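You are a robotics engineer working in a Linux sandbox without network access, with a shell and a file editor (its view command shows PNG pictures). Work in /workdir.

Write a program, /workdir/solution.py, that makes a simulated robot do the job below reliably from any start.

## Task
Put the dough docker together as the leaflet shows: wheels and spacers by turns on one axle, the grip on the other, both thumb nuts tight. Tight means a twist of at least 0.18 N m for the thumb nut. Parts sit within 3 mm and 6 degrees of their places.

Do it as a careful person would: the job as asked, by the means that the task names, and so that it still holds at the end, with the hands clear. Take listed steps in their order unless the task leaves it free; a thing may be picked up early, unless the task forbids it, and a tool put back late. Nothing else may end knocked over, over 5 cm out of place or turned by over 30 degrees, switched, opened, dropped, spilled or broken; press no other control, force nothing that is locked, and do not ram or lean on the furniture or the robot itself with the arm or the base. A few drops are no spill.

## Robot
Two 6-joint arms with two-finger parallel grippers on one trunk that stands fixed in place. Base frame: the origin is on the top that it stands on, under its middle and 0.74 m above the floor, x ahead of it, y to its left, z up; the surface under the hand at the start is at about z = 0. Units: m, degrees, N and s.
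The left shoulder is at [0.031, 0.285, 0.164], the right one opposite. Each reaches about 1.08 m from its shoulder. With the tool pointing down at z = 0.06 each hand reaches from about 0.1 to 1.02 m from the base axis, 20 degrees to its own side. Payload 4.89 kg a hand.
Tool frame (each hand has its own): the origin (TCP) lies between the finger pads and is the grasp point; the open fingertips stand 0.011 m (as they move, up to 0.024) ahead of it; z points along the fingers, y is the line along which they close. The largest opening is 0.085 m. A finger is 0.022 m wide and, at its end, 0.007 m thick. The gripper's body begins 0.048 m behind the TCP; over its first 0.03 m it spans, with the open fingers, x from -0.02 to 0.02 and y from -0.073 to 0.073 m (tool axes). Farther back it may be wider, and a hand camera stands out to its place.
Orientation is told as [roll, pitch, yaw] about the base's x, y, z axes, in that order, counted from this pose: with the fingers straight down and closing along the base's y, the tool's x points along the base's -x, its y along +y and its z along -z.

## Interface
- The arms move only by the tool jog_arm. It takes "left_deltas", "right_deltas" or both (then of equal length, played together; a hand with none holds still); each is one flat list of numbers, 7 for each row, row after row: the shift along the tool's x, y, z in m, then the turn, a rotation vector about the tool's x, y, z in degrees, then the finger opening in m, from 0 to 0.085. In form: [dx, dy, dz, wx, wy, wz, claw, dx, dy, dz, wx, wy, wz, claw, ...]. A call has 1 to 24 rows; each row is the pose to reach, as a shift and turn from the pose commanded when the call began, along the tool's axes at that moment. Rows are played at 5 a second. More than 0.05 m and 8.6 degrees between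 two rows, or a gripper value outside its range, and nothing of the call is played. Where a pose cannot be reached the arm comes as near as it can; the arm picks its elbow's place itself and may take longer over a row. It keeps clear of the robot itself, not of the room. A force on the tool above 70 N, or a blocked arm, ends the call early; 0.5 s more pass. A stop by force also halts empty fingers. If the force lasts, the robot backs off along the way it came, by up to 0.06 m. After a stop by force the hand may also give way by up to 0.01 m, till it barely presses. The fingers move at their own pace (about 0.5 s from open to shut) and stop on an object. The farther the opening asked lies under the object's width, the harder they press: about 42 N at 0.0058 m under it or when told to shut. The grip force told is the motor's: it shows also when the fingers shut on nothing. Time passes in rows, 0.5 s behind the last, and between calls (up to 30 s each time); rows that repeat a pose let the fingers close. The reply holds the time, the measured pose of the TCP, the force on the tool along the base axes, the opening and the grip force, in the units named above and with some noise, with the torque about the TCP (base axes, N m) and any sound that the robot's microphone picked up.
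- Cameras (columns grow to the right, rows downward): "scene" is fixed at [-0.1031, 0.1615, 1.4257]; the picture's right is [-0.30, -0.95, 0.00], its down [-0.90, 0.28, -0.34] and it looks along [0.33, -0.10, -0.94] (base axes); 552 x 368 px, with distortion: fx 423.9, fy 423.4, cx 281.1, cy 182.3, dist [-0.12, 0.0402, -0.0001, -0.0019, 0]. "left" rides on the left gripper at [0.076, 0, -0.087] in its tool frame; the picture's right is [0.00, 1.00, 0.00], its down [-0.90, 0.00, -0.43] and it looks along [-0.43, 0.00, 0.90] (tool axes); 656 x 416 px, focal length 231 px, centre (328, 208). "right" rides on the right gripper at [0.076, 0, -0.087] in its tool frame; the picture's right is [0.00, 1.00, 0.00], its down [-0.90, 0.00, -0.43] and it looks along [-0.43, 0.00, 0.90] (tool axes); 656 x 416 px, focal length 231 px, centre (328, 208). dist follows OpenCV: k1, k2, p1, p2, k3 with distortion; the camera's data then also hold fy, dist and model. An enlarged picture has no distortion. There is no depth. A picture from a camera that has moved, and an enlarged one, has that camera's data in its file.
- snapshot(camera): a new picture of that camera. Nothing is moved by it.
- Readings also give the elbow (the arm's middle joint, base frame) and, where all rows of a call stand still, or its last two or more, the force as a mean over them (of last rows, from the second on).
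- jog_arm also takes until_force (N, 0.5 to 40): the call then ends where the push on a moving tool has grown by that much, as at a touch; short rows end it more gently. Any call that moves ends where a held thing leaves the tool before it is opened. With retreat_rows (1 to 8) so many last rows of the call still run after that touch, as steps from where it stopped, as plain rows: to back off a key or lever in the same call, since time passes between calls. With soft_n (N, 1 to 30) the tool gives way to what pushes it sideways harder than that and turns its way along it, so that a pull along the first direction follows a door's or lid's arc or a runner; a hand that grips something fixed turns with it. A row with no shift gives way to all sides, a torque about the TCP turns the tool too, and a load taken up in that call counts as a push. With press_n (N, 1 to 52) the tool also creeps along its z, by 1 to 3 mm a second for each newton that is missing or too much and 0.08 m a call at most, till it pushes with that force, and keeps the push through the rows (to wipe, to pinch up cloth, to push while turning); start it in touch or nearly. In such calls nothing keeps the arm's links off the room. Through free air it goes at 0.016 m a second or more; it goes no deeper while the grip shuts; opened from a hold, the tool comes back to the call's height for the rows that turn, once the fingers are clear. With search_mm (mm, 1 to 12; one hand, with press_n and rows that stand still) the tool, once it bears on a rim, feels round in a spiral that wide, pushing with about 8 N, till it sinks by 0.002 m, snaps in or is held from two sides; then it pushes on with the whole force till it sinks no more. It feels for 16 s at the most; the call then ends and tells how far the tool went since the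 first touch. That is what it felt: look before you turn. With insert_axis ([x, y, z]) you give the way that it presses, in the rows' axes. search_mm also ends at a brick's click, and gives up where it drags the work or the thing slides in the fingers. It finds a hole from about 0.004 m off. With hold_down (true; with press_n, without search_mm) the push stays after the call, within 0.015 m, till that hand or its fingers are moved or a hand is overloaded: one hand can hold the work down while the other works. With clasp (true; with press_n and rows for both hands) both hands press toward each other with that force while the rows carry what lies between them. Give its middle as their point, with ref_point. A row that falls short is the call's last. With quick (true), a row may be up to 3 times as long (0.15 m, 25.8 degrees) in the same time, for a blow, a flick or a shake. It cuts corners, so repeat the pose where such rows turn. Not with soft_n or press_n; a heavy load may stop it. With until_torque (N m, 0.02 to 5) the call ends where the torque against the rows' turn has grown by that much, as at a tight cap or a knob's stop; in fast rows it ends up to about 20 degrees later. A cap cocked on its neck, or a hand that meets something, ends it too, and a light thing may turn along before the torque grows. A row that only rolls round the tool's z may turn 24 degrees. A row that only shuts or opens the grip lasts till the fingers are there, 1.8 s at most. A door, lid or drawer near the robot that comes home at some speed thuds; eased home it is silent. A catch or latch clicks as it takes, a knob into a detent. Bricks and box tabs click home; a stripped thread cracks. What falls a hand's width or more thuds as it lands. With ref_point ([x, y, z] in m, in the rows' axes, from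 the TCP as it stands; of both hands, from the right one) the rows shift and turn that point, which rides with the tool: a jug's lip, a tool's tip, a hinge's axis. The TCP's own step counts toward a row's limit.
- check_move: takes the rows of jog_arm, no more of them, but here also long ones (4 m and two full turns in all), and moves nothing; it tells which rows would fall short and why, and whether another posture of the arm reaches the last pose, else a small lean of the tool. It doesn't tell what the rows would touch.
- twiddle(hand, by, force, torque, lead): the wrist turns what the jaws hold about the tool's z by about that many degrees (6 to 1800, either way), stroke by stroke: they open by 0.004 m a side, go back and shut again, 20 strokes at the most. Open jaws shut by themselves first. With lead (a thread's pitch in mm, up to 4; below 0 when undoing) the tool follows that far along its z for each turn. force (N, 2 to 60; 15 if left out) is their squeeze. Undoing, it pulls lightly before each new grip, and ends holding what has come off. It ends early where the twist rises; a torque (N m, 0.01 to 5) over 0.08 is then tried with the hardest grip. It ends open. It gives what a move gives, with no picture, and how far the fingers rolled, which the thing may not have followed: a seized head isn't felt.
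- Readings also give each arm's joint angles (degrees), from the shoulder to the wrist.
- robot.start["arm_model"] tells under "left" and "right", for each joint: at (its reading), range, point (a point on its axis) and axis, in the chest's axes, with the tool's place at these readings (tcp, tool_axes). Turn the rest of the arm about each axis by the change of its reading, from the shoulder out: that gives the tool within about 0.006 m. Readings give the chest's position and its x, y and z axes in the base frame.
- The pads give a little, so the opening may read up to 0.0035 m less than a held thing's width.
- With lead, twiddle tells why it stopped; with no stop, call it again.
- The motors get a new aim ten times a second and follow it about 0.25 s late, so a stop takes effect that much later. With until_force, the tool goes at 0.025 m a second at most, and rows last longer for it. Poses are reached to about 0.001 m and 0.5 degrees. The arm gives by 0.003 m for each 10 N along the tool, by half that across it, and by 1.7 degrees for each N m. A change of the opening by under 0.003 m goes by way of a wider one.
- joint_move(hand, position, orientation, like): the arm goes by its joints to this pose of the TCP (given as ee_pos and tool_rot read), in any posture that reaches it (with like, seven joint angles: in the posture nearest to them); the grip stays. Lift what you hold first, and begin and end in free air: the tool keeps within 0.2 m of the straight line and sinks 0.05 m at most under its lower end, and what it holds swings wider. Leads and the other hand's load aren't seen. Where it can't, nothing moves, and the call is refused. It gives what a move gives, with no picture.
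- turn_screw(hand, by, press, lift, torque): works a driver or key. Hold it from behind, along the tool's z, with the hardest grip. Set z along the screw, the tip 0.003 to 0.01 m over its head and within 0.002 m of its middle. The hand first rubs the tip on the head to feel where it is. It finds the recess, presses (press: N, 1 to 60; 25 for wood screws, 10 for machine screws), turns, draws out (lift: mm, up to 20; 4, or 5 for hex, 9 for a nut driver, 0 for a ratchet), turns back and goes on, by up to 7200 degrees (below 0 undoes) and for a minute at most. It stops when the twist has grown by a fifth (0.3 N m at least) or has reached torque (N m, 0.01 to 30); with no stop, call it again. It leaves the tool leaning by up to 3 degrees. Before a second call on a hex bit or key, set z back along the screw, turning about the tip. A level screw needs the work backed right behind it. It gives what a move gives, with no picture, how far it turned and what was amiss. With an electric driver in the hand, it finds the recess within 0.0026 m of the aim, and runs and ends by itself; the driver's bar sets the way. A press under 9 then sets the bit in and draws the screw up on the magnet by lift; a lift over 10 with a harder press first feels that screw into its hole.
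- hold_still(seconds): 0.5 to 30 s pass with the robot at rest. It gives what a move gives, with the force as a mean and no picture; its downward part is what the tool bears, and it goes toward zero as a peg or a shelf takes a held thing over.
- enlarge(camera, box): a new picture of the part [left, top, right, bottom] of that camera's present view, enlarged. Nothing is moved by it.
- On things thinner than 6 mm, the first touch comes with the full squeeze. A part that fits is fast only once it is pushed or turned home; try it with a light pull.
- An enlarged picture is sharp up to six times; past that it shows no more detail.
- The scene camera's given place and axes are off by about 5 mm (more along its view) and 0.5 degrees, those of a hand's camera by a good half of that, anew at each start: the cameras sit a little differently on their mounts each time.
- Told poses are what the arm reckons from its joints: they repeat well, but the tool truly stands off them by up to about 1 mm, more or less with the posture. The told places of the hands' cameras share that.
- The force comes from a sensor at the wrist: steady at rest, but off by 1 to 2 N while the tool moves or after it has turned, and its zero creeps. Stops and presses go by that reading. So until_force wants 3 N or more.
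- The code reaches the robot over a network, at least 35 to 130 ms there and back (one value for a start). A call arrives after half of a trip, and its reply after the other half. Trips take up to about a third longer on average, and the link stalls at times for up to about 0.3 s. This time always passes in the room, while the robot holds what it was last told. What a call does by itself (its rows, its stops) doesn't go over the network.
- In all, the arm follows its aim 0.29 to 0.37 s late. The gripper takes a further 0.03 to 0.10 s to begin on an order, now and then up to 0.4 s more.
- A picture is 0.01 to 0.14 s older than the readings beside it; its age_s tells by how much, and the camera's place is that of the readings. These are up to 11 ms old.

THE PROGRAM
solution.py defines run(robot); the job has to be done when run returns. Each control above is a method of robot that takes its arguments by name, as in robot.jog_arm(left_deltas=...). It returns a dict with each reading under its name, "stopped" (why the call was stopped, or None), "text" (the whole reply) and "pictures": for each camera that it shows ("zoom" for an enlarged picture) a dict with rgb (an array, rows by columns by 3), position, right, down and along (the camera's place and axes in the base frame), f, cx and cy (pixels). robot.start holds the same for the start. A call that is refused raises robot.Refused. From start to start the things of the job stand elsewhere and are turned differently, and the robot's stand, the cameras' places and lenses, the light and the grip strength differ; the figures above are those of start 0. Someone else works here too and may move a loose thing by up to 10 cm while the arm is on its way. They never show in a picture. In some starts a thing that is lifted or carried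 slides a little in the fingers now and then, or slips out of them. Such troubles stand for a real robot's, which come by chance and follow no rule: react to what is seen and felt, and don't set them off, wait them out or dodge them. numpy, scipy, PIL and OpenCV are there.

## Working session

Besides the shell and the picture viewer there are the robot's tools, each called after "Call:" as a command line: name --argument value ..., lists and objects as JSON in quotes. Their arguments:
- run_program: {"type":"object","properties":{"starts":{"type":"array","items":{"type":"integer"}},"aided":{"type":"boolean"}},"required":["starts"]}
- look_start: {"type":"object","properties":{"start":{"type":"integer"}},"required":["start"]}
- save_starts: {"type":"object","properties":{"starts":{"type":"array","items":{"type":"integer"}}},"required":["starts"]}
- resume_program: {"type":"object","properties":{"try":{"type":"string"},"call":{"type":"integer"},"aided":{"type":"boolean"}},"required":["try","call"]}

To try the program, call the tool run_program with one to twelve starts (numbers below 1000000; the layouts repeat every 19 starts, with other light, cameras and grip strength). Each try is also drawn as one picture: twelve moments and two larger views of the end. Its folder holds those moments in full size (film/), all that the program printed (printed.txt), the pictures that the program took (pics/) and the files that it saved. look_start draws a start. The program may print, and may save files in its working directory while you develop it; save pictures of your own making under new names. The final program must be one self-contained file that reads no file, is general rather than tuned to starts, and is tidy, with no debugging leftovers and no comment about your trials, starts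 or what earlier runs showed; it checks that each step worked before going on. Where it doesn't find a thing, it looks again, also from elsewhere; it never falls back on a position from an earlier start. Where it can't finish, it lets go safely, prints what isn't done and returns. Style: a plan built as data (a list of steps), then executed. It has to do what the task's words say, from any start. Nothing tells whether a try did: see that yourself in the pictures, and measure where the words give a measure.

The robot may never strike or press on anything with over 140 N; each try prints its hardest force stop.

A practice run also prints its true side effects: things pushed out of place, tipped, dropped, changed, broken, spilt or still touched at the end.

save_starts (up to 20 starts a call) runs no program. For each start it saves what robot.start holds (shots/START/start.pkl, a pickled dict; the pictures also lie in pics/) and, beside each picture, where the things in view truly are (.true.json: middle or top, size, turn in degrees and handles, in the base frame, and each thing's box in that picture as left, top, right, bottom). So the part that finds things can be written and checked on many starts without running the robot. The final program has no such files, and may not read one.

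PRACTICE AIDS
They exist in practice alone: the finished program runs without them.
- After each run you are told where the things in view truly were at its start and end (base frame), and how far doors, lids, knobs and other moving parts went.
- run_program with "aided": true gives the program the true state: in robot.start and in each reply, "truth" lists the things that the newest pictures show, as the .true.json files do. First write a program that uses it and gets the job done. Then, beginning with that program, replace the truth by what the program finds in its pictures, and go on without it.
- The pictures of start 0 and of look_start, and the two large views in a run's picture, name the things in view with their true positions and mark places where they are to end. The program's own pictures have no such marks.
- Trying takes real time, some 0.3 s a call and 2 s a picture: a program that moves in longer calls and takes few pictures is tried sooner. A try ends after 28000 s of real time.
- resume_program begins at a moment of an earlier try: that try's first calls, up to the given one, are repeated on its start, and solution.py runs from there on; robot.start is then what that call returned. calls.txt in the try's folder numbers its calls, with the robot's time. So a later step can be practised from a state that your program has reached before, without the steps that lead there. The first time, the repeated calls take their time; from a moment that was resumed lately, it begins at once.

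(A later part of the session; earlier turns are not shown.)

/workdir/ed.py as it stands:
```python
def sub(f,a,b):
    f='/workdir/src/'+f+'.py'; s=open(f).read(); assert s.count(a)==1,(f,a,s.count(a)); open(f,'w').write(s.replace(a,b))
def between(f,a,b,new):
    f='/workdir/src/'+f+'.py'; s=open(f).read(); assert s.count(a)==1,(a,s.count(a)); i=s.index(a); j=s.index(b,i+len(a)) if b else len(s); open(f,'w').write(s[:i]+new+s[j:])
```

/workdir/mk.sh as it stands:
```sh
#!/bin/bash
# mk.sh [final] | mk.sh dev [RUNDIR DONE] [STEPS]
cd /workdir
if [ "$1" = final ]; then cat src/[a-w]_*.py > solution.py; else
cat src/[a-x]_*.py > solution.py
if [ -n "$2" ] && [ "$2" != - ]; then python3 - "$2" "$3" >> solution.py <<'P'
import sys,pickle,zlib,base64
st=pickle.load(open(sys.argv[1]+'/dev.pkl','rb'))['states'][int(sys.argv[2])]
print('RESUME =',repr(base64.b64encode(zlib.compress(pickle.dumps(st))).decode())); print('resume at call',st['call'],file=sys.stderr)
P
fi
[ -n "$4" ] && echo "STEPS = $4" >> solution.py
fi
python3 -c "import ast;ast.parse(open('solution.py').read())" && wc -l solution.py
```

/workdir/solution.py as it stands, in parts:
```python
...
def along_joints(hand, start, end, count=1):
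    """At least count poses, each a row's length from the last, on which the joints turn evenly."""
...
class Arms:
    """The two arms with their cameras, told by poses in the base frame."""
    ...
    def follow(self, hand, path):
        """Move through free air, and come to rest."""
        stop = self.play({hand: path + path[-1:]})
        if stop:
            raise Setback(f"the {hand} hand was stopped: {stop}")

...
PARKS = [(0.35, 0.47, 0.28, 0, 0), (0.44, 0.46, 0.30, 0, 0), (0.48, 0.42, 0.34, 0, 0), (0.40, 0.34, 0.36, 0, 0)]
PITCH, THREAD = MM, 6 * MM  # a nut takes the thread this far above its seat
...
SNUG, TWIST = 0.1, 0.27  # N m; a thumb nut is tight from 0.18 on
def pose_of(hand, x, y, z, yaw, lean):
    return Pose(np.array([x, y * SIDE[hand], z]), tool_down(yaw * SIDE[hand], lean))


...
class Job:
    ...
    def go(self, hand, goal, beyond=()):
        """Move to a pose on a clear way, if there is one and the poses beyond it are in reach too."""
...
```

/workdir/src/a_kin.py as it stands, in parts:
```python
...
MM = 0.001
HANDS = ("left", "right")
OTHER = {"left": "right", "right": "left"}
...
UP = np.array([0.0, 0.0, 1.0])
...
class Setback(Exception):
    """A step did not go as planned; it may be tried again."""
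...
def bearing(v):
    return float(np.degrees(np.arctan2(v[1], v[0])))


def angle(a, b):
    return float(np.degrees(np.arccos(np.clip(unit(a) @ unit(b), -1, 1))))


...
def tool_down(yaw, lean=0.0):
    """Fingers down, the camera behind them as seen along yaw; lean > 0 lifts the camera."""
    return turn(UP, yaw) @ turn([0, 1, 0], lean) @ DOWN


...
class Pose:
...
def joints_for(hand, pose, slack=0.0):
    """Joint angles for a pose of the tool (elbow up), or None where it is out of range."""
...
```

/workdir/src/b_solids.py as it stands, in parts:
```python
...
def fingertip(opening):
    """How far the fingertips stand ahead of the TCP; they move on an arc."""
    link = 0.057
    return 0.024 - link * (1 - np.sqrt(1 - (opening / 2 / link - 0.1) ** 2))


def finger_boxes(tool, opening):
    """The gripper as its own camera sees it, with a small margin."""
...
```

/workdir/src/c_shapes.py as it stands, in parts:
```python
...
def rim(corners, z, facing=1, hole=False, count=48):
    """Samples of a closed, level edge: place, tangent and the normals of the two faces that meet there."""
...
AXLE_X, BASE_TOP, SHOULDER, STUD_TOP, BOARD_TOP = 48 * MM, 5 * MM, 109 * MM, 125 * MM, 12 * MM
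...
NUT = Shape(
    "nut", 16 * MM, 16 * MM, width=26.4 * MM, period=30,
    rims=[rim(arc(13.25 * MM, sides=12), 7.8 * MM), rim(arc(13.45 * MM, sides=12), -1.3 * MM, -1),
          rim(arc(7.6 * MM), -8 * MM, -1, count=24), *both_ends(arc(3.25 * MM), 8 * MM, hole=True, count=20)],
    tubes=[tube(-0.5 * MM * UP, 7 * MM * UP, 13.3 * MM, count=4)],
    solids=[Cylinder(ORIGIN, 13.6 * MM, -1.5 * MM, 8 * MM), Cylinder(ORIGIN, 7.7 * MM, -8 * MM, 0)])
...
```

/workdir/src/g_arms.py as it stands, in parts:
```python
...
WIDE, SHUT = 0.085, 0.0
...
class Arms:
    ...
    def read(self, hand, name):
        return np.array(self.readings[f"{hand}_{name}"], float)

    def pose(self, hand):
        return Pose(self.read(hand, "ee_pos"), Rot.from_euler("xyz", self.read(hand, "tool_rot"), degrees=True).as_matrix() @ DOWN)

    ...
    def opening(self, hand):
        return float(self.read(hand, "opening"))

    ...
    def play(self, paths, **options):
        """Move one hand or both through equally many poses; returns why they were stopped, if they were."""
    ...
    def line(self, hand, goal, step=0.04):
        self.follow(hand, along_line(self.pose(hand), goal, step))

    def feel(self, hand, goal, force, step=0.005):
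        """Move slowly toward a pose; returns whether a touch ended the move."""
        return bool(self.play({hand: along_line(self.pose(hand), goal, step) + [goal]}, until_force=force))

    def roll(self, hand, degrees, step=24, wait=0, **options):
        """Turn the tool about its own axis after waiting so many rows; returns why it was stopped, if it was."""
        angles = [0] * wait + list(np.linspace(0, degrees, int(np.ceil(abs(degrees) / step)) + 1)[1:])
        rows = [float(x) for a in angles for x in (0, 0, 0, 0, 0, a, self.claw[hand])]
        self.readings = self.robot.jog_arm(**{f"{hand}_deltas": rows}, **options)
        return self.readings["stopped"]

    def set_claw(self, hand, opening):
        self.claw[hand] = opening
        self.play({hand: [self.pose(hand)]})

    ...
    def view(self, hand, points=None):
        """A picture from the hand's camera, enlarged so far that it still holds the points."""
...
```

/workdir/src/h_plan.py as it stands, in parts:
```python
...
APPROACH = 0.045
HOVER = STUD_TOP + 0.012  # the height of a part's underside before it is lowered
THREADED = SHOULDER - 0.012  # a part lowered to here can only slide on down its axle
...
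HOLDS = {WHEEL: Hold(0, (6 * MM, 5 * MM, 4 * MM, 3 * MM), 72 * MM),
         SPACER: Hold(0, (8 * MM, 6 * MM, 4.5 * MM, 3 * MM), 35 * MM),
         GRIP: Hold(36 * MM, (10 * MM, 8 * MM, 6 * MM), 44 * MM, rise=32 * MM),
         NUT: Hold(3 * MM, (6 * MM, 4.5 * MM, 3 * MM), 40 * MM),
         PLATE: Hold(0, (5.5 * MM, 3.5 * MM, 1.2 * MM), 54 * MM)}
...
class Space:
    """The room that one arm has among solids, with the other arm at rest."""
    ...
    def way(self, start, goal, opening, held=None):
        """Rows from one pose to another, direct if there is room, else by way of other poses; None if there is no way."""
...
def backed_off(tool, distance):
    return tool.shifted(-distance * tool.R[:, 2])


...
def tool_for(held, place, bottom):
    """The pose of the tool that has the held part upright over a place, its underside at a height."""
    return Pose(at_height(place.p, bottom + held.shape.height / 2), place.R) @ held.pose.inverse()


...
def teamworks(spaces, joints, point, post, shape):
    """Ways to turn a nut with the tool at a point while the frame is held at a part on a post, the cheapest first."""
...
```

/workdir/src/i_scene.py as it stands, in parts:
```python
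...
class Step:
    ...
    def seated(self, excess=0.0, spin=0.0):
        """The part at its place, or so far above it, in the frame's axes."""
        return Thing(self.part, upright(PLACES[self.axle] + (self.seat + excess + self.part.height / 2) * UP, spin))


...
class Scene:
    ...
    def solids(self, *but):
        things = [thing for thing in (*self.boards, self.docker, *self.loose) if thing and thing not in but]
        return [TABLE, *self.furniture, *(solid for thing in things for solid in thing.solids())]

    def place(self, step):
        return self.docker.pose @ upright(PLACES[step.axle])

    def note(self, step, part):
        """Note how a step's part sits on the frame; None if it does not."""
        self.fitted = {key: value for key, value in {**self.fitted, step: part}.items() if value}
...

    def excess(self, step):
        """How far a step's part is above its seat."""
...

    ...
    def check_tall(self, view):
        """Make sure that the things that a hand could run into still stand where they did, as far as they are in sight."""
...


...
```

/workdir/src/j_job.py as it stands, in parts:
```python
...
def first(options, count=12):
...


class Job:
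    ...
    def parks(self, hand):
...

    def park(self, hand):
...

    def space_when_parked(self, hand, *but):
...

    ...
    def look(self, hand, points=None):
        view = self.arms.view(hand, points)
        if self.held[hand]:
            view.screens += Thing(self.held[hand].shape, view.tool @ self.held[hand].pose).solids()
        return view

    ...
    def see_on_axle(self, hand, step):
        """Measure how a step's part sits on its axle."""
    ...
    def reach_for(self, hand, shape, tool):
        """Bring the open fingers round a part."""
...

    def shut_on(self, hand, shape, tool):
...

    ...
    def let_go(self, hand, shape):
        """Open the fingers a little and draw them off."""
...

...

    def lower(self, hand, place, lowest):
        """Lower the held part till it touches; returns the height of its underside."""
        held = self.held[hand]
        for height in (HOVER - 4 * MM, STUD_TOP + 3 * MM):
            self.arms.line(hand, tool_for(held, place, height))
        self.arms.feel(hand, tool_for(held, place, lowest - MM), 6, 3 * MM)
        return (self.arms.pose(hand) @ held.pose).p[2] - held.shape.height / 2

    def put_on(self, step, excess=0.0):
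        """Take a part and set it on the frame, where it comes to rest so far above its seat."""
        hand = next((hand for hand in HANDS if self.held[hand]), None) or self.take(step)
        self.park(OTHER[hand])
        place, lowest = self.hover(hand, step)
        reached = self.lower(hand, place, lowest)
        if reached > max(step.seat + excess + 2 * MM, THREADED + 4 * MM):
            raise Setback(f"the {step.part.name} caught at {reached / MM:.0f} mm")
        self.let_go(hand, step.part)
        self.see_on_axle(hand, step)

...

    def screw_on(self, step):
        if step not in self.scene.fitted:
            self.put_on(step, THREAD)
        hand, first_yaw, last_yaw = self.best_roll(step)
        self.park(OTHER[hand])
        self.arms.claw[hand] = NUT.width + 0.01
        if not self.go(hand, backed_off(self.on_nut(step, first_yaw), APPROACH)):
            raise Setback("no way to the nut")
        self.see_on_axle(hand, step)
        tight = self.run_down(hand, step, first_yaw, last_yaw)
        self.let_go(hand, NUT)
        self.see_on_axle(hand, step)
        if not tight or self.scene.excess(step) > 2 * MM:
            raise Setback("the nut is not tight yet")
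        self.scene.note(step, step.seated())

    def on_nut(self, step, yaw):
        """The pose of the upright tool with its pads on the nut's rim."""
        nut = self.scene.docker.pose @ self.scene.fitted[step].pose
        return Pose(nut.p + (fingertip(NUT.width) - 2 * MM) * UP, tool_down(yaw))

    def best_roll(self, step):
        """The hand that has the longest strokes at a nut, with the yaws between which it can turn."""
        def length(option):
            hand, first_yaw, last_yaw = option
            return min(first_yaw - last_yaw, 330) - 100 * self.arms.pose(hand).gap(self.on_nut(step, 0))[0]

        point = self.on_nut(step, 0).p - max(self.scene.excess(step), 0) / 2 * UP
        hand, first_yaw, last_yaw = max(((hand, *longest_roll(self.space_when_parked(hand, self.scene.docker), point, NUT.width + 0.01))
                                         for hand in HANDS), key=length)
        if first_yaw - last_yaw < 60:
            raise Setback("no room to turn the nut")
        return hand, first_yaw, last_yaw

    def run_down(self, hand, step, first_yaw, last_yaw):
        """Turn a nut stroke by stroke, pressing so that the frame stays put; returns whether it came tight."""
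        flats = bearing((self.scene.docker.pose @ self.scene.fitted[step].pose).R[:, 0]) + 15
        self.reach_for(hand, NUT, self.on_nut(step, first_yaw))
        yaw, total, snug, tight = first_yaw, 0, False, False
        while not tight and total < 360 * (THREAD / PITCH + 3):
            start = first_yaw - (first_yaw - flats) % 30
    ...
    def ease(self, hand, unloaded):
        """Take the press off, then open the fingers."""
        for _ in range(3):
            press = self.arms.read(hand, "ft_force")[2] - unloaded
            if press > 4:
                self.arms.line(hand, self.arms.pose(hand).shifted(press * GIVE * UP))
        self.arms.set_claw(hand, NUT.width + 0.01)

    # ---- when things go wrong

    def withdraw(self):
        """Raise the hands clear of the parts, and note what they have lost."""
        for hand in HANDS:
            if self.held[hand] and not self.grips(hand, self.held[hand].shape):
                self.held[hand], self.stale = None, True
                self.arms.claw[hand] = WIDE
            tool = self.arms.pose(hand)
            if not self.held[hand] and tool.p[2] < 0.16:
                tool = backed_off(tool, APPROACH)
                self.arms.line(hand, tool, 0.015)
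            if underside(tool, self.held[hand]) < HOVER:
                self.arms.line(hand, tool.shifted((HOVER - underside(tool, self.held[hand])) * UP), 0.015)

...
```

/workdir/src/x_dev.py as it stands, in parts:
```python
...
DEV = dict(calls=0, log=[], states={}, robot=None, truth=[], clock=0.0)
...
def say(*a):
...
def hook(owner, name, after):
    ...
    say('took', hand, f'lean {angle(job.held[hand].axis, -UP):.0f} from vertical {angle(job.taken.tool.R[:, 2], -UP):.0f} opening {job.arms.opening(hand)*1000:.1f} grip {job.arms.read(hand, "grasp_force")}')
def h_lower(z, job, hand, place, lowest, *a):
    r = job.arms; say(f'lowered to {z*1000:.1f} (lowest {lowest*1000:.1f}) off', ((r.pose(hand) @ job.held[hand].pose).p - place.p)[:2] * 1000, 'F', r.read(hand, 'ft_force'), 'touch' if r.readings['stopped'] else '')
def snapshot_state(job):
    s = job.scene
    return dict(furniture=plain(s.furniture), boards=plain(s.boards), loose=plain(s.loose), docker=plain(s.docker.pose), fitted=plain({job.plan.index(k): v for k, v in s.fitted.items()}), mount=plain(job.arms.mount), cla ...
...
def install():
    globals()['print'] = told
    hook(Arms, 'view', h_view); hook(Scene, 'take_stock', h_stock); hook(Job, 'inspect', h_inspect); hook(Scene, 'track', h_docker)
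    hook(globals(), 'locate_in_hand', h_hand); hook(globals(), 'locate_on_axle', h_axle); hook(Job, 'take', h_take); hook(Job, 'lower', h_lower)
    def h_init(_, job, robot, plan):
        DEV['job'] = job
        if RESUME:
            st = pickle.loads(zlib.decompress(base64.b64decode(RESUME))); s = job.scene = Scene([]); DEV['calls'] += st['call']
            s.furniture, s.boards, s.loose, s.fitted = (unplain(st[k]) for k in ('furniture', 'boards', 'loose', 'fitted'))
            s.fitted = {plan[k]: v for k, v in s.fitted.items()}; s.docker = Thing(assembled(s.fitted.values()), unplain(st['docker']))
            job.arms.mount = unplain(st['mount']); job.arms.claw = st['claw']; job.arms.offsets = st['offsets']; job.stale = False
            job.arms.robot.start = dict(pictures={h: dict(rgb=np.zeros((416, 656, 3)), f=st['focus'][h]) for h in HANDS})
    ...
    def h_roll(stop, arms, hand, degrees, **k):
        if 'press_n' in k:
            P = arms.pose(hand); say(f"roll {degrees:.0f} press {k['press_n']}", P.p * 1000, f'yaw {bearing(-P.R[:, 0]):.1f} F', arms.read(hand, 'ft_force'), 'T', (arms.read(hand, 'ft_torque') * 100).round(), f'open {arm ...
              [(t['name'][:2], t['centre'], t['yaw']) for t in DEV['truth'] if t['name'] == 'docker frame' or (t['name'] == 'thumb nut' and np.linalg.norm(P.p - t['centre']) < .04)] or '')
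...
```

```bash
cd /workdir; python3 - <<'P'
from ed import *
between('j_job','    def screw_on','    # ---- when things go wrong','''    def screw_on(self, step):
        if step not in self.scene.fitted:
            self.put_on(step, THREAD)
        brace = next(other for other in self.plan if other.axle != step.axle)
        team = self.hold_frame(step, brace)
        self.go_over_nut(step, team)
        self.see_on_axle(team.hand, step)
        self.go_over_nut(step, team)
        tight = self.run_down(step, team)
        self.let_go(team.hand, NUT)
        self.see_on_axle(team.hand, step)
        self.park(team.hand)
        self.let_go(OTHER[team.hand], brace.part)
        if not tight or self.scene.excess(step) > 2 * MM:
            raise Setback("the nut is not tight yet")
        self.scene.note(step, step.seated())

    def on_nut(self, step, yaw):
        """The pose of the upright tool with its pads on the nut's rim."""
        nut = self.scene.docker.pose @ self.scene.fitted[step].pose
        return Pose(nut.p + (fingertip(NUT.width) - 2 * MM) * UP, tool_down(yaw))

    def over_nut(self, step, team):
        return [backed_off(self.on_nut(step, yaw), APPROACH) for yaw in np.linspace(team.first_yaw, team.last_yaw, 4)]

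    def go_over_nut(self, step, team):
        self.arms.claw[team.hand] = HOLDS[NUT].opening
        if not any(self.go(team.hand, pose) for pose in self.over_nut(step, team)):
            raise Setback("no way to the nut")

    def hold_frame(self, step, brace):
        """Take hold of the part of another step, so that the frame can't turn with a nut and the other hand gets to that."""
        spaces = {hand: self.space_when_parked(hand) for hand in HANDS}
        joints = {hand: self.arms.joints(hand) for hand in HANDS}
        point, post = self.on_nut(step, 0).p - self.scene.excess(step) * UP, self.scene.place(brace).p
        for team in first(teamworks(spaces, joints, point, post, brace.part), 30):
            helper = OTHER[team.hand]
            space = Space(team.hand, self.scene.solids(), joints_for(helper, team.hold))
            if any(space.way(self.parks(team.hand)[0], pose, HOLDS[NUT].opening) for pose in self.over_nut(step, team)):
                self.park(team.hand)
                self.arms.claw[helper] = HOLDS[brace.part].opening
                if self.go(helper, backed_off(team.hold, APPROACH), [team.hold]):
                    break
        else:
            raise Setback("no way to hold the frame while the nut is turned")
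        self.scene.check_tall(self.look(helper))
        self.reach_for(helper, brace.part, team.hold)
        self.shut_on(helper, brace.part, team.hold)
        return team

    def run_down(self, step, team):
        """Turn a nut stroke by stroke, slowly once it is snug; returns whether it came tight."""
        hand, flats = team.hand, bearing((self.scene.docker.pose @ self.scene.fitted[step].pose).R[:, 0]) + 15
        yaw = team.last_yaw + (bearing(-self.arms.pose(hand).R[:, 0]) - team.last_yaw + 10) % 360 - 10
        self.reach_for(hand, NUT, self.on_nut(step, yaw))
        total, snug, tight = 0, False, False
        while not tight and total < 360 * (THREAD / PITCH + 3):
            self.arms.claw[hand] = HOLDS[NUT].opening
            start = team.first_yaw - (team.first_yaw - flats) % 30
            self.arms.roll(hand, yaw - start, wait=4)
            self.shut_on(hand, NUT, self.on_nut(step, start))
            sweep = min(start - team.last_yaw, 300)
            if snug:
                tight, snug = self.wring(hand, sweep), False
            else:
                snug = bool(self.arms.roll(hand, sweep, wait=1, sink=PITCH * sweep / 360, until_torque=SNUG))
            turned = (start - bearing(-self.arms.pose(hand).R[:, 0]) + 15) % 360 - 15
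            yaw = flats = start - turned
            total += max(turned, 30)
            self.scene.note(step, step.seated(max(self.scene.excess(step) - PITCH * turned / 360, 0)))
        return tight

    def wring(self, hand, sweep):
        """Turn on in small steps till the twist is ample or the fingers slip; returns whether it was enough."""
        zero, twists = self.arms.read(hand, "ft_torque")[2], [0]
        while twists[-1] < TWIST and 3 * len(twists) < min(sweep, 60):
            self.arms.roll(hand, 3)
            twists.append(self.arms.read(hand, "ft_torque")[2] - zero)
        return max(twists) > TIGHT

''')
between('g_arms','    def roll','    def set_claw','''    def roll(self, hand, degrees, wait=0, sink=0.0, **options):
        """Turn the tool about its own axis, after some rows in which it may sink; returns why it was stopped, if it was."""
        angles = [0] * wait + list(np.linspace(0, degrees, int(np.ceil(abs(degrees) / 24)) + 1)[1:])
        rows = [float(x) for a in angles for x in (0, 0, sink, 0, 0, a, self.claw[hand])]
        self.readings = self.robot.jog_arm(**{f"{hand}_deltas": rows}, **options)
        return self.readings["stopped"]

''')
sub('j_job','''            tool = self.arms.pose(hand)
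            if not self.held[hand] and tool.p[2] < 0.16:
''','''            tool = self.arms.pose(hand)
            if not self.held[hand] and tool.p[2] < 0.16:
                self.arms.set_claw(hand, min(max(self.arms.claw[hand], self.arms.opening(hand) + 0.01 * (self.arms.claw[hand] == SHUT)), WIDE))
''')
sub('j_job','''        view = self.arms.view(hand, points)
        if self.held[hand]:''','''        view = self.arms.view(hand, points)
        view.screens += finger_boxes(self.arms.pose(OTHER[hand]), self.arms.opening(OTHER[hand]))
        if self.held[hand]:''')
between('j_job','    def lower','    def put_on','''    def lower(self, hand, place, lowest, passed):
        """Lower the held part till it touches; if its underside has not passed a height by then, feel round for the way."""
        held = self.held[hand]

        def bottom():
            return (self.arms.pose(hand) @ held.pose).p[2] - held.shape.height / 2

        for height in (HOVER - 4 * MM, STUD_TOP + 2 * MM):
            self.arms.line(hand, tool_for(held, place, height))
        self.arms.feel(hand, tool_for(held, place, lowest - MM), 5, np.clip((STUD_TOP - lowest) / 20, MM, 3 * MM))
        if bottom() > passed:
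            self.arms.search(hand)
        if bottom() > passed:
            raise Setback(f"the {held.shape.name} caught at {bottom() / MM:.0f} mm")

''')
sub('j_job','''        reached = self.lower(hand, place, lowest)
        if reached > max(step.seat + excess + 2 * MM, THREADED + 4 * MM):
            raise Setback(f"the {step.part.name} caught at {reached / MM:.0f} mm")
''','''        self.lower(hand, place, lowest, max(step.seat + excess + 1.5 * MM, THREADED + 4 * MM))
''')
sub('g_arms','''    def set_claw''','''    def search(self, hand):
        """Press down lightly and feel round in a small spiral till the tool sinks."""
        down = [float(x) for x in -UP @ self.pose(hand).R]
        self.play({hand: [self.pose(hand)] * 2}, press_n=6, search_mm=2, insert_axis=down)

    def set_claw''')
between('x_dev','def h_lower','def snapshot_state','''def h_feel(touch, arms, hand, goal, *a):
    job = DEV['job']; held = job.held[hand]
    if held:
        P = arms.pose(hand) @ held.pose
        say(f'felt down to {(P.p[2] - held.shape.height / 2)*1000:.1f} short', (arms.pose(hand).p - goal.p) * 1000, 'F', arms.read(hand, 'ft_force'), 'touch' if touch else '')
    elif touch: say('felt something', (arms.pose(hand).p - goal.p) * 1000, 'F', arms.read(hand, 'ft_force'))
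def h_search(_, arms, hand):
    held = DEV['job'].held[hand]; P = arms.pose(hand) @ held.pose
    say(f'SEARCH to {(P.p[2] - held.shape.height / 2)*1000:.1f}', P.p * 1000, 'F', arms.read(hand, 'ft_force'), {k: v for k, v in arms.readings.items() if not k.startswith(('left_', 'right_', 'chest', 'text', 'pictures', 'truth'))})
def h_team(team, job, step, brace):
    h = OTHER[team.hand]; say('team', team.hand, team.first_yaw, team.last_yaw, 'hold', team.hold.p * 1000, f'v {angle(team.hold.R[:, 2], -UP):.0f} open {job.arms.opening(h)*1000:.1f} F', job.arms.read(h, 'ft_force'))
''')
sub('x_dev',"hook(Job, 'lower', h_lower)","hook(Arms, 'feel', h_feel); hook(Arms, 'search', h_search); hook(Job, 'hold_frame', h_team)")
sub('x_dev',"""        if 'press_n' in k:
            P = arms.pose(hand); say(f"roll {degrees:.0f} press {k['press_n']}",""","""        if True:
            P = arms.pose(hand); say(f"roll {degrees:.0f}", 'other F', arms.read(OTHER[hand], 'ft_force'),""")
P
./mk.sh dev runs/014_start58 9
```

```text
2077 solution.pyresume at call 419
```

Call:
resume_program --try "014_start58" --call 419 --aided true

```text
start 58: the program ran to its end; ended at 1190 s after 483 calls; force stops 0; side effects: none; picture: runs/017_start58/film.png
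truly, at the start (base frame, m): docker frame middle [0.215, 0.055, 0.063], turned 164.0 degrees; spiked wheel middle [0.235, 0.356, 0.016], turned 176.0 degrees; spacer middle [0.163, -0.107, 0.01], turned -64.0 degrees; spiked wheel middle [0.125, 0.208, 0.008], turned 49.0 degrees; spacer middle [0.221, -0.166, 0.019], turned -88.0 degrees; spiked wheel middle [0.352, 0.252, 0.02], turned 114.0 degrees; spacer middle [0.113, -0.171, 0.007], turned 168.0 degrees; spiked wheel middle [0.313, 0.158, 0.02], turned -123.0 degrees; wooden grip middle [0.404, -0.25, 0.064], turned 17.0 degrees; side plate middle [0.391, -0.147, 0.027], turned -88.0 degrees; thumb nut middle [0.333, -0.073, 0.02], turned 83.0 degrees; thumb nut middle [0.282, -0.173, 0.02], turned 8.0 degrees; drying board middle [0.306, -0.165, 0.019], turned -88.0 degrees; dough docker leaflet middle [0.554, 0.039, 0.133], turned -88.0 degrees; rack foot middle [0.595, 0.45, 0.013], turned -90.0 degrees; drying board middle [0.291, 0.237, 0.006], turned -99.0 degrees
truly, at the end (base frame, m): docker frame middle [0.217, 0.056, 0.063], turned 162.0 degrees; spiked wheel middle [0.262, 0.041, 0.1], turned 132.0 degrees; spiked wheel middle [0.263, 0.041, 0.042], turned 148.0 degrees; spiked wheel middle [0.263, 0.041, 0.071], turned 73.0 degrees; spiked wheel middle [0.263, 0.041, 0.013], turned -76.0 degrees; wooden grip middle [0.171, 0.071, 0.057], turned 22.0 degrees; side plate middle [0.217, 0.056, 0.112], turned 162.0 degrees; thumb nut middle [0.171, 0.071, 0.122], turned -179.0 degrees; thumb nut middle [0.263, 0.041, 0.122], turned 108.0 degrees; rack foot middle [0.595, 0.45, 0.013], turned -90.0 degrees; drying board middle [0.291, 0.237, 0.006], turned -99.0 degrees; drying board middle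 [0.306, -0.165, 0.019], turned -88.0 degrees
902 end after 11 steps; sim 1190 cpu 25 real 1810
```

```bash
cd /workdir; tail -n +10 runs/017_start58/log.txt | grep -v "roll -" | sed -e "s/\[('do'/(/; s/'th', //" | cut -c1-200 | awk 'NR<34 || (NR>34 && NR%1==0)' | head -60; wc -l runs/017_start58/log.txt
```

```text
[427 597s] inspect right nut [ 283.  -172.9   19.8] tilt 0 yaw 8.5 m 0.98 err [ 1.   0.1 -0.2] ttilt 0
[435 607s] took right lean 0 from vertical 0 opening 26.5 grip 35.5
[438 611s] docker 1 [218.2  56.    0.3] yaw 163.3 n 178 m 0.77 err [ 0.2  1.  -0.2] ttilt 0
[441 613s] in hand shift [ 0.2  0.8 -0.5] turn [-0.9  0.6  0.4] m 0.92
[442 613s] docker 2 [218.5  55.3   0. ] yaw 163.3 n 251 m 0.68 err [ 0.5  0.3 -0.5] ttilt 0
[445 619s] felt down to 119.7 short [-0.   0.6  6.7] F [-0.8  0.4  0.6] touch
[448 622s] docker 1 [218.   56.8   0.7] yaw 163.4 n 230 m 0.79 err [-0.  -0.2  0.2] ttilt 0
[448 622s] on axle [ 0.4 -0.2  4.5] tilt 1.1 m 0.90
[459 644s] team right 216 -112 hold [163.1  73.8  51.4] v 45 open 29.1 F [-0.1 -1.1  0.8]
[464 651s] docker 1 [218.   57.2   0.3] yaw 163.2 n 130 m 0.81 err [ 0.   0.2 -0.2] ttilt 0
[464 651s] on axle [-0.  -0.6  5.3] tilt 1.2 m 0.93
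[469 658s] roll 8 other F [-0.6 -0.4  0.9] [263.9  43.6 148.8] yaw -151.6 F [-0.1  0.   0.3] T [-1.  0.  1.] open 40.0  (, [0.218, 0.057, 0.063], 163.0), ([0.264, 0.043, 0.128], 73.0)]
[472 663s] roll 300 other F [-0.4  0.1  0.8] [264.1  43.5 148.1] yaw -92.1 F [-4.7 -7.2 -1.2] T [ 76. -68. -48.] open 26.0  (, [0.218, 0.057, 0.063], 163.0), ([0.264, 0.044, 0.127], 133.0)]
[476 674s] roll 300 other F [ 0.1 -0.1  0.7] [264.   43.8 148.3] yaw -92.4 F [-4.7 -7.7 -0.9] T [ 84. -66. -49.] open 26.0  (, [0.218, 0.057, 0.063], 163.0), ([0.264, 0.044, 0.126], -167.0)]
[480 684s] roll 300 other F [ 0.  -0.1  1.3] [264.2  43.7 147. ] yaw -92.3 F [-4.6 -7.5 -0.9] T [ 79. -62. -50.] open 26.0  (, [0.218, 0.057, 0.063], 163.0), ([0.264, 0.044, 0.125], -107.0)]
[484 694s] roll 300 other F [-0.1 -0.2  1. ] [264.1  43.9 146.3] yaw -92.3 F [-4.4 -7.6 -0.5] T [ 73. -37. -47.] open 26.0  (, [0.218, 0.058, 0.063], 164.0), ([0.264, 0.044, 0.125], -47.0)]
[488 704s] roll 300 other F [-0.4  0.   0.6] [264.3  43.3 145.3] yaw -92.2 F [-5.1 -7.6 -1.1] T [ 78. -63. -49.] open 26.0  (, [0.218, 0.057, 0.063], 163.0), ([0.264, 0.044, 0.124], 13.0)]
[492 714s] roll 300 other F [-0.4  0.1  0.8] [264.3  43.5 144.2] yaw -92.6 F [-4.6 -7.8 -0.7] T [ 81. -39. -49.] open 26.0  (, [0.218, 0.058, 0.063], 163.0), ([0.264, 0.044, 0.123], 73.0)]
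[496 724s] roll 300 other F [-0.1  0.3  0.9] [263.9  44.4 143.1] yaw -92.7 F [-5.6 -8.3 -1.1] T [ 85. -74. -48.] open 26.0  (, [0.218, 0.058, 0.063], 164.0), ([0.264, 0.045, 0.122], 133.0)]
[500 731s] roll 300 other F [-0.2 -1.5 -0.2] [264.4  43.9 144.1] yaw -158.0 F [-0.4  1.2  0.5] T [ -2. -10. -13.] open 26.0 STOP (, [0.218, 0.057, 0.063], 164.0), ([0.264, 0.044, 0.122], 127.0)]
[501 733s] roll 0 other F [-0.3 -0.8  0.1] [264.3  43.8 144.1] yaw -157.5 F [-0.4  0.   0.4] T [ 0. -8. -2.] open 40.3  (, [0.218, 0.057, 0.063], 164.0), ([0.264, 0.044, 0.122], 128.0)]
[504 736s] roll 3 other F [ 0.   0.9 -0.1] [264.3  43.8 144.2] yaw -160.8 F [-1.  -0.4  0.1] T [-10. -13.  11.] open 26.0  (, [0.218, 0.058, 0.063], 163.0), ([0.264, 0.044, 0.122], 125.0)]
[505 737s] roll 3 other F [ 0.2  1.  -0.1] [264.2  43.7 144.2] yaw -163.7 F [-0.7 -0.3  0.3] T [ -6. -10.  13.] open 26.0  (, [0.218, 0.058, 0.063], 163.0), ([0.264, 0.044, 0.122], 122.0)]
[506 738s] roll 3 other F [ 0.3  1.5 -0.4] [264.2  43.5 144.2] yaw -166.5 F [-0.3 -1.3  0.2] T [-2. -2. 18.] open 26.0  (, [0.218, 0.058, 0.063], 163.0), ([0.264, 0.043, 0.122], 119.0)]
[507 738s] roll 3 other F [ 0.2  1.9 -0.4] [264.   43.1 144.2] yaw -169.6 F [-0.5 -0.9  0.4] T [-8. -5. 22.] open 26.0  (, [0.218, 0.058, 0.063], 162.0), ([0.264, 0.043, 0.122], 116.0)]
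[508 739s] roll 3 other F [ 0.3  2.1 -0.5] [263.9  42.7 144.2] yaw -172.4 F [-0.8 -1.3  0.2] T [-5. -7. 22.] open 26.0  (, [0.218, 0.057, 0.063], 162.0), ([0.263, 0.043, 0.122], 113.0)]
[509 740s] roll 3 other F [ 0.4  3.  -0.3] [263.8  42.9 144.3] yaw -175.7 F [ 0.4 -3.4  0.6] T [-12.   7.  28.] open 26.0  (, [0.218, 0.058, 0.063], 162.0), ([0.263, 0.043, 0.122], 110.0)]
[510 741s] roll 3 other F [0.6 3.6 0. ] [263.9  42.9 144.3] yaw -178.3 F [-0.5 -2.8  0.3] T [-10.  -1.  34.] open 26.0  (, [0.218, 0.058, 0.063], 162.0), ([0.264, 0.043, 0.122], 107.0)]
[513 744s] docker 1 [218.4  57.4   1. ] yaw 162.3 n 90 m 0.88 err [0.4 0.4 0.5] ttilt 0
[513 744s] on axle [-0.3 -0.1 -0.9] tilt 1.2 m 0.88
[519 753s] >>> done, screw on: nut, wheel axle, 114 mm up
[530 769s] inspect right nut [333.6 -73.   19.6] tilt 0 yaw 22.3 m 0.96 err [ 0.6 -0.  -0.4] ttilt 0
[538 779s] took right lean 0 from vertical 0 opening 26.0 grip 34.9
[544 784s] in hand shift [-0.4 -0.2  0.5] turn [ 0.1  0.  -0.3] m 0.92
[545 784s] docker 2 [217.7  56.9   0.3] yaw 162.3 n 189 m 0.75 err [-0.3 -0.1 -0.2] ttilt 0
[548 791s] felt down to 119.8 short [ 0.1 -0.6  6.8] F [ 0.5 -0.6  0.3] touch
[551 793s] docker 1 [217.4  56.2   0.6] yaw 162.7 n 212 m 0.83 err [0.4 0.2 0.1] ttilt 0
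[551 793s] on axle [ 0.2 -0.2  5.1] tilt 0.4 m 0.92
[558 808s] team left 112 -216 hold [270.2  37.9  46.6] v 60 open 58.8 F [-0.6  0.3  0.8]
[561 812s] docker 1 [216.8  55.5   1.1] yaw 162.6 n 275 m 0.75 err [-0.2 -0.5  0.6] ttilt 0
[561 812s] on axle [-0.1  0.1  4.6] tilt 0.2 m 0.80
[566 818s] roll 9 other F [-0.5  0.2  0.4] [171.9  70.3 148.7] yaw 103.2 F [ 0.1 -0.3 -0.4] T [2. 1. 0.] open 40.0  (, [0.217, 0.056, 0.063], 163.0), ([0.171, 0.07, 0.128], 147.0)]
[569 823s] roll 300 other F [-0.6  0.4  0.5] [171.1  69.7 149.4] yaw -34.5 F [ 1.2 -0.3  1.4] T [-12.  -7.   8.] open 26.0 STOP (, [0.217, 0.056, 0.063], 163.0), ([0.171, 0.07, 0.128], 10.0)]
[573 829s] roll 3 other F [-0.8  0.4  0.6] [171.2  69.8 149.4] yaw 82.6 F [ 0.   0.1 -0.1] T [-3. -1.  5.] open 26.0  (, [0.217, 0.056, 0.063], 163.0), ([0.171, 0.07, 0.128], 7.0)]
[574 830s] roll 3 other F [-0.8  0.3  0.4] [171.1  69.8 149.4] yaw 79.5 F [0.  0.3 0.4] T [-5. -1.  5.] open 26.0  (, [0.217, 0.056, 0.063], 163.0), ([0.171, 0.07, 0.128], 4.0)]
[575 831s] roll 3 other F [-1.   0.4  0.3] [171.1  69.8 149.4] yaw 76.6 F [0.1 0.2 0.5] T [-5.  0.  5.] open 26.0  (, [0.217, 0.056, 0.063], 163.0), ([0.171, 0.07, 0.128], 1.0)]
[576 832s] roll 3 other F [-1.   0.1  0.6] [171.1  69.9 149.4] yaw 73.5 F [-0.1  0.3  0.3] T [-6. -5.  5.] open 26.0  (, [0.217, 0.056, 0.063], 163.0), ([0.171, 0.07, 0.128], -2.0)]
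[577 832s] roll 3 other F [-0.7  0.3  0.3] [171.1  69.9 149.4] yaw 70.7 F [-0.1  0.4  0.2] T [-10.  -4.   5.] open 26.0  (, [0.217, 0.056, 0.063], 163.0), ([0.171, 0.07, 0.128], -5.0)]
[578 833s] roll 3 other F [-0.8  0.4  0.5] [171.1  69.9 149.4] yaw 67.7 F [0.  0.3 0.4] T [-5. -1.  5.] open 26.0  (, [0.217, 0.056, 0.063], 163.0), ([0.171, 0.07, 0.128], -8.0)]
[579 834s] roll 3 other F [-0.9  0.3  0.2] [171.1  69.9 149.4] yaw 64.6 F [ 0.2 -0.1  0.1] T [ 1. -1.  5.] open 26.0  (, [0.217, 0.056, 0.063], 163.0), ([0.171, 0.07, 0.128], -11.0)]
[580 835s] roll 3 other F [-0.9  0.1  0.2] [171.1  69.9 149.4] yaw 61.3 F [0.3 0.1 0.2] T [-4.  1.  5.] open 26.0  (, [0.217, 0.056, 0.063], 163.0), ([0.171, 0.07, 0.128], -14.0)]
[581 836s] roll 3 other F [-1.   0.1  0.1] [171.1  69.9 149.4] yaw 58.5 F [0.3 0.5 0.1] T [-9.  0.  6.] open 26.0  (, [0.217, 0.056, 0.063], 163.0), ([0.171, 0.07, 0.128], -17.0)]
[582 837s] roll 3 other F [-0.8  0.   0.2] [171.1  69.9 149.4] yaw 55.4 F [0.3 0.4 0.3] T [-9.  0.  6.] open 26.0  (, [0.217, 0.056, 0.063], 163.0), ([0.171, 0.07, 0.128], -20.0)]
[583 838s] roll 3 other F [-0.8  0.3  0.2] [171.1  69.9 149.3] yaw 52.6 F [0.4 0.1 0.3] T [-5.  0.  7.] open 26.0  (, [0.217, 0.056, 0.063], 163.0), ([0.171, 0.07, 0.128], -23.0)]
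[584 838s] roll 3 other F [-0.7  0.   0.3] [171.   69.9 149.3] yaw 49.5 F [0.4 0.2 0.1] T [-7. -3.  6.] open 26.0  (, [0.217, 0.056, 0.063], 163.0), ([0.171, 0.07, 0.128], -26.0)]
[585 839s] roll 3 other F [-0.9  0.2  0.4] [171.   69.9 149.3] yaw 46.5 F [0.4 0.5 0.2] T [-12.  -2.   8.] open 26.0  (, [0.217, 0.056, 0.063], 163.0), ([0.171, 0.07, 0.127], -29.0)]
[586 840s] roll 3 other F [-0.6  0.1  0.1] [171.   69.9 149.3] yaw 43.4 F [0.2 0.6 0.6] T [-14.  -2.   6.] open 26.0  (, [0.217, 0.056, 0.063], 163.0), ([0.171, 0.07, 0.127], -32.0)]
[587 841s] roll 3 other F [-0.8  0.1 -0.1] [171.   69.9 149.3] yaw 40.5 F [0.3 0.3 0.2] T [-8. -2.  6.] open 26.0  (, [0.217, 0.056, 0.063], 163.0), ([0.171, 0.07, 0.127], -35.0)]
[588 842s] roll 3 other F [-0.9  0.2  0.4] [171.   69.9 149.3] yaw 37.4 F [ 0.5 -0.3  0.1] T [-2. -1.  7.] open 26.0  (, [0.217, 0.056, 0.063], 163.0), ([0.171, 0.07, 0.127], -38.0)]
[589 843s] roll 3 other F [-1.   0.2  0. ] [171.   69.9 149.3] yaw 34.6 F [0.5 0.3 0.3] T [-11.  -3.   7.] open 26.0  (, [0.217, 0.056, 0.063], 163.0), ([0.171, 0.07, 0.127], -41.0)]
335 runs/017_start58/log.txt
```

```bash
cd /workdir; tail -n +70 runs/017_start58/log.txt | grep -v -E "roll (-|3 )" | sed -e "s/\[('do'/(/; s/'th', //" | cut -c1-170 | head -40;  tail -n 16 runs/017_start58/log.txt | cut -c1-150; grep "roll 3 " runs/017_start58/log.txt | sed -e 's/.*T \[//; s/\].*//' | awk '{printf "%s ",$NF}'; echo; grep -m3 "roll -" runs/017_start58/log.txt | cut -c1-150
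```

```text
[595 852s] roll 300 other F [-0.9  0.3  0. ] [171.4  70.2 148.7] yaw -40.7 F [ 1.9 -0.6  1.3] T [-10.  -7.   5.] open 26.0 STOP (, [0.216, 0.057, 0.063], 162.0), ([0.171,
[621 880s] roll 298 other F [ 0.1 -0.2  0.3] [170.9  70.6 148.1] yaw -39.6 F [-0.5  0.   0.5] T [ -9. -11.   6.] open 26.0 STOP (, [0.218, 0.056, 0.063], 163.0), ([0.172,
[647 909s] roll 300 other F [-1.6 -0.2  0.2] [172.3  70.2 147.9] yaw -30.4 F [ 1.8 -1.   0.9] T [-6. -2.  6.] open 26.0 STOP (, [0.217, 0.056, 0.063], 162.0), ([0.171, 0.
[673 937s] roll 300 other F [-0.5  0.6  0.1] [171.1  69.8 147.3] yaw -2.8 F [ 0.8 -0.4  0.4] T [-11.   1.   4.] open 26.0 STOP (, [0.218, 0.056, 0.063], 162.0), ([0.172, 
[699 964s] roll 300 other F [-0.7  0.2  0. ] [171.3  70.1 146.8] yaw -11.8 F [ 0.9 -0.7  0.8] T [ -5. -13.   4.] open 26.0 STOP (, [0.217, 0.056, 0.063], 162.0), ([0.171,
[725 992s] roll 300 other F [-0.6  0.3  0.1] [171.   70.4 146.2] yaw 8.0 F [1.7 0.1 0.8] T [-8.  1.  4.] open 26.0 STOP (, [0.217, 0.056, 0.063], 162.0), ([0.171, 0.071, 
[751 1022s] roll 300 other F [-0.4  0.2 -0.3] [171.1  70.3 146. ] yaw -17.8 F [ 1.2 -0.8  1.7] T [-8. -1.  6.] open 26.0 STOP (, [0.218, 0.056, 0.063], 162.0), ([0.172, 0
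[777 1050s] roll 300 other F [-0.7 -0.2  0.2] [171.2  69.5 146.2] yaw -33.6 F [ 1.6 -0.5  1.2] T [-10.  -3.   6.] open 26.0 STOP (, [0.217, 0.056, 0.063], 163.0), ([0.171
[803 1079s] roll 300 other F [-0.8  0.2 -0.3] [171.2  70.1 145.1] yaw -37.9 F [ 1.7 -1.2  1.5] T [-3.  2.  6.] open 26.0 STOP (, [0.217, 0.056, 0.063], 162.0), ([0.171, 0
[829 1107s] roll 300 other F [-0.1 -0.1 -0.1] [171.1  70.4 145.2] yaw -33.5 F [ 1.3 -0.2  1.1] T [-8. -1.  5.] open 26.0 STOP (, [0.217, 0.056, 0.063], 162.0), ([0.171, 0
[855 1135s] roll 300 other F [-0.8  0.3  0. ] [171.   70.4 144.7] yaw 1.7 F [0.8 0.1 1. ] T [-10.  -6.   4.] open 26.0 STOP (, [0.217, 0.056, 0.063], 162.0), ([0.171, 0.0
[881 1162s] roll 300 other F [ 0.6  2.1 -0.1] [171.7  69.6 145.6] yaw 61.4 F [ 0.6 -2.2  0.6] T [-13.  14. -12.] open 26.0 STOP (, [0.218, 0.056, 0.063], 164.0), ([0.172,
[893 1174s] docker 1 [216.6  55.2   1. ] yaw 161.9 n 284 m 0.70 err [-0.4 -0.8  0.5] ttilt 0
[893 1174s] on axle [ 0.1  0.1 -1.1] tilt 1.2 m 0.73
[897 1181s] >>> done, screw on: nut, grip axle, 114 mm up
[902 1190s] >>> end after 11 steps; sim 1190 cpu 25 real 1810
[875 1154s] roll 3 other F [-0.8  0.1 -0.3] [171.   70.5 144.6] yaw 40.3 F [ 0.7 -0.1  0.6] T [-4.  0.  5.] open 26.5  [('do', [0.217, 0.056, 0.063], 
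[876 1155s] roll 3 other F [-0.7  0.3  0.1] [171.1  70.5 144.6] yaw 37.6 F [ 0.  -0.1  0.1] T [ -7. -11.   7.] open 26.5  [('do', [0.217, 0.056, 0.063
[877 1156s] roll 3 other F [-0.8  0.3  0. ] [171.1  70.5 144.6] yaw 34.5 F [ 0.2 -0.1  0.7] T [-4. -8.  6.] open 26.5  [('do', [0.217, 0.056, 0.063], 
[878 1158s] roll -60 other F [-0.6  0.4  0. ] [171.   70.5 144.5] yaw 94.6 F [-0.4  0.1  0.1] T [-1. -6.  1.] open 40.3  [('do', [0.217, 0.056, 0.063]
[881 1162s] roll 300 other F [ 0.6  2.1 -0.1] [171.7  69.6 145.6] yaw 61.4 F [ 0.6 -2.2  0.6] T [-13.  14. -12.] open 26.0 STOP [('do', [0.218, 0.056,
[882 1164s] roll -30 other F [ 0.2  0.  -0.1] [171.6  69.9 145.4] yaw 92.7 F [ 0.4 -0.2 -0.1] T [ 2.  7. -1.] open 40.3  [('do', [0.217, 0.056, 0.063]
[885 1167s] roll 3 other F [-0.8 -1.1  0. ] [171.2  70.9 144.8] yaw 88.3 F [1.2 0.3 0. ] T [ 4.  4. 18.] open 26.5  [('do', [0.217, 0.055, 0.063], 163
[886 1168s] roll 3 other F [-0.7 -2.2  0.5] [171.3  70.6 144.9] yaw 85.5 F [-0.9  2.6  1.2] T [12. -1. 18.] open 26.5  [('do', [0.217, 0.055, 0.063], 
[887 1169s] roll 3 other F [-0.5 -2.7  0.1] [171.3  70.5 144.9] yaw 82.5 F [1.6 2.3 0.2] T [10.  0. 23.] open 26.5  [('do', [0.217, 0.055, 0.063], 163
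[888 1170s] roll 3 other F [-0.2 -2.6 -0.1] [171.6  71.1 144.9] yaw 79.8 F [ 1.2  1.2 -0.1] T [-2.  4. 22.] open 26.5  [('do', [0.217, 0.055, 0.063], 
[889 1170s] roll 3 other F [-0.6 -3.1  0.2] [171.9  71.3 145.1] yaw 76.6 F [1.3 2.3 0.5] T [  5. -17.  29.] open 26.5  [('do', [0.217, 0.055, 0.063], 
[890 1171s] roll 3 other F [-1.  -2.9  0.8] [171.6  71.2 145.1] yaw 73.9 F [3.2 2.3 0.1] T [16. -5. 31.] open 26.5  [('do', [0.217, 0.055, 0.063], 162
[893 1174s] docker 1 [216.6  55.2   1. ] yaw 161.9 n 284 m 0.70 err [-0.4 -0.8  0.5] ttilt 0
[893 1174s] on axle [ 0.1  0.1 -1.1] tilt 1.2 m 0.73
[897 1181s] >>> done, screw on: nut, grip axle, 114 mm up
[902 1190s] >>> end after 11 steps; sim 1190 cpu 25 real 1810
11. 13. 18. 22. 22. 28. 34. 5. 5. 5. 5. 5. 5. 5. 5. 6. 6. 7. 6. 8. 6. 6. 7. 7. 7. 8. 2. 1. 1. 1. 4. 2. 3. 3. 4. 2. 3. 3. 5. 4. 4. 3. 4. 3. 5. 3. 3. 1. 2. 3. 3. 3. 2. 3. 3. 3. 4. 4. 4. 5. 4. 5. 3. 3. 2. 4. 3. 1. 2. 3. 3. 2. 4. 2. 4. 3. 4. 4. 5. 4. 4. 5. 6. 4. 3. 4. 3. 3. 3. 4. 4. 4. 5. 5. 5. 6. 5. 6. 6. 7. 6. 6. 3. 3. 2. 2. 3. 3. 2. 3. 2. 2. 5. 5. 3. 6. 6. 4. 6. 5. 4. 4. 5. 4. 3. 5. 5. 5. 5. 4. 5. 6. 5. 6. 7. 7. 7. 6. 6. 7. 4. 3. 3. 3. 4. 5. 7. 4. 5. 5. 6. 4. 5. 6. 7. 7. 5. 6. 7. 4. 3. 2. 0. 4. 4. 5. 3. 6. 5. 5. 6. 4. 4. 4. 4. 6. 5. 6. 3. 2. 1. 3. 3. 3. 2. 4. 4. 3. 5. 3. 6. 4. 4. 5. 6. 7. 6. 1. 3. 4. 3. 2. 4. 4. 3. 5. 5. 4. 6. 7. 6. 6. 6. 4. 6. 6. 4. 4. 2. 4. 3. 5. 6. 6. 4. 6. 5. 5. 5. 5. 6. 7. 5. 7. 6. 18. 18. 23. 22. 29. 31. 
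[473 668s] roll -300 other F [-0.1 -0.2  0.6] [263.9  43.7 148. ] yaw -151.7 F [ 0.  -0.1  0.4] T [ 2. -4. -2.] open 40.3  [('do', [0.218, 0.057, 0.06
[477 678s] roll -300 other F [ 0.  -0.2  1. ] [263.9  43.8 147.8] yaw -152.4 F [0.6 0.2 0.1] T [-2.  8.  1.] open 40.3  [('do', [0.218, 0.057, 0.063],
[481 688s] roll -300 other F [-0.5  0.   1.4] [264.2  44.  146.6] yaw -152.3 F [-0.3  0.1  0.3] T [-1. -4. -2.] open 40.3  [('do', [0.218, 0.057, 0.06
```

```bash
cd /workdir; cat src/[a-w]_*.py > solution.py; cat >> solution.py <<'P'

def run(robot):
    np.set_printoptions(suppress=True, precision=2, linewidth=200)
    a = Arms(robot); h = 'right'
    def tell(t): print(t, round(a.readings['clock'],1), f"q6 {a.joints(h)[5]:.0f}", a.read(h, 'ft_force'), a.read(h, 'ft_torque'))
    a.follow('left', along_joints('left', a.pose('left'), pose_of('left', *PARKS[0])))
    a.follow(h, along_joints(h, a.pose(h), Pose(np.array([.264, .044, .22]), tool_down(0))))
    a.follow(h, along_joints(h, a.pose(h), Pose(np.array([.264, .044, .22]), tool_down(208))))
    tell('start')
    for kw in ({}, dict(until_torque=.15)):
        a.roll(h, 300, wait=1, **kw); tell(f'rolled {kw}')
        a.readings = robot.hold_still(seconds=.5); tell('still')
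        a.roll(h, -(a.joints(h)[5] + 157)); tell('back')
    for k in range(5): a.roll(h, 60); tell('60')
    a.roll(h, -140)
    a.claw[h] = SHUT
    a.follow(h, along_joints(h, a.pose(h), Pose(np.array([.36, -.02, .2]), tool_down(0, 30))))
    a.line(h, Pose(np.array([.36, -.02, .05]), tool_down(0, 30)))
    a.feel(h, Pose(np.array([.36, -.02, .0]), tool_down(0, 30)), 5, .002); tell('touch'); print(a.pose(h).p * 1000)
    a.search(h); tell('search'); print(a.pose(h).p * 1000, a.readings['text'][-500:])
P
```

```text
(no output)
```

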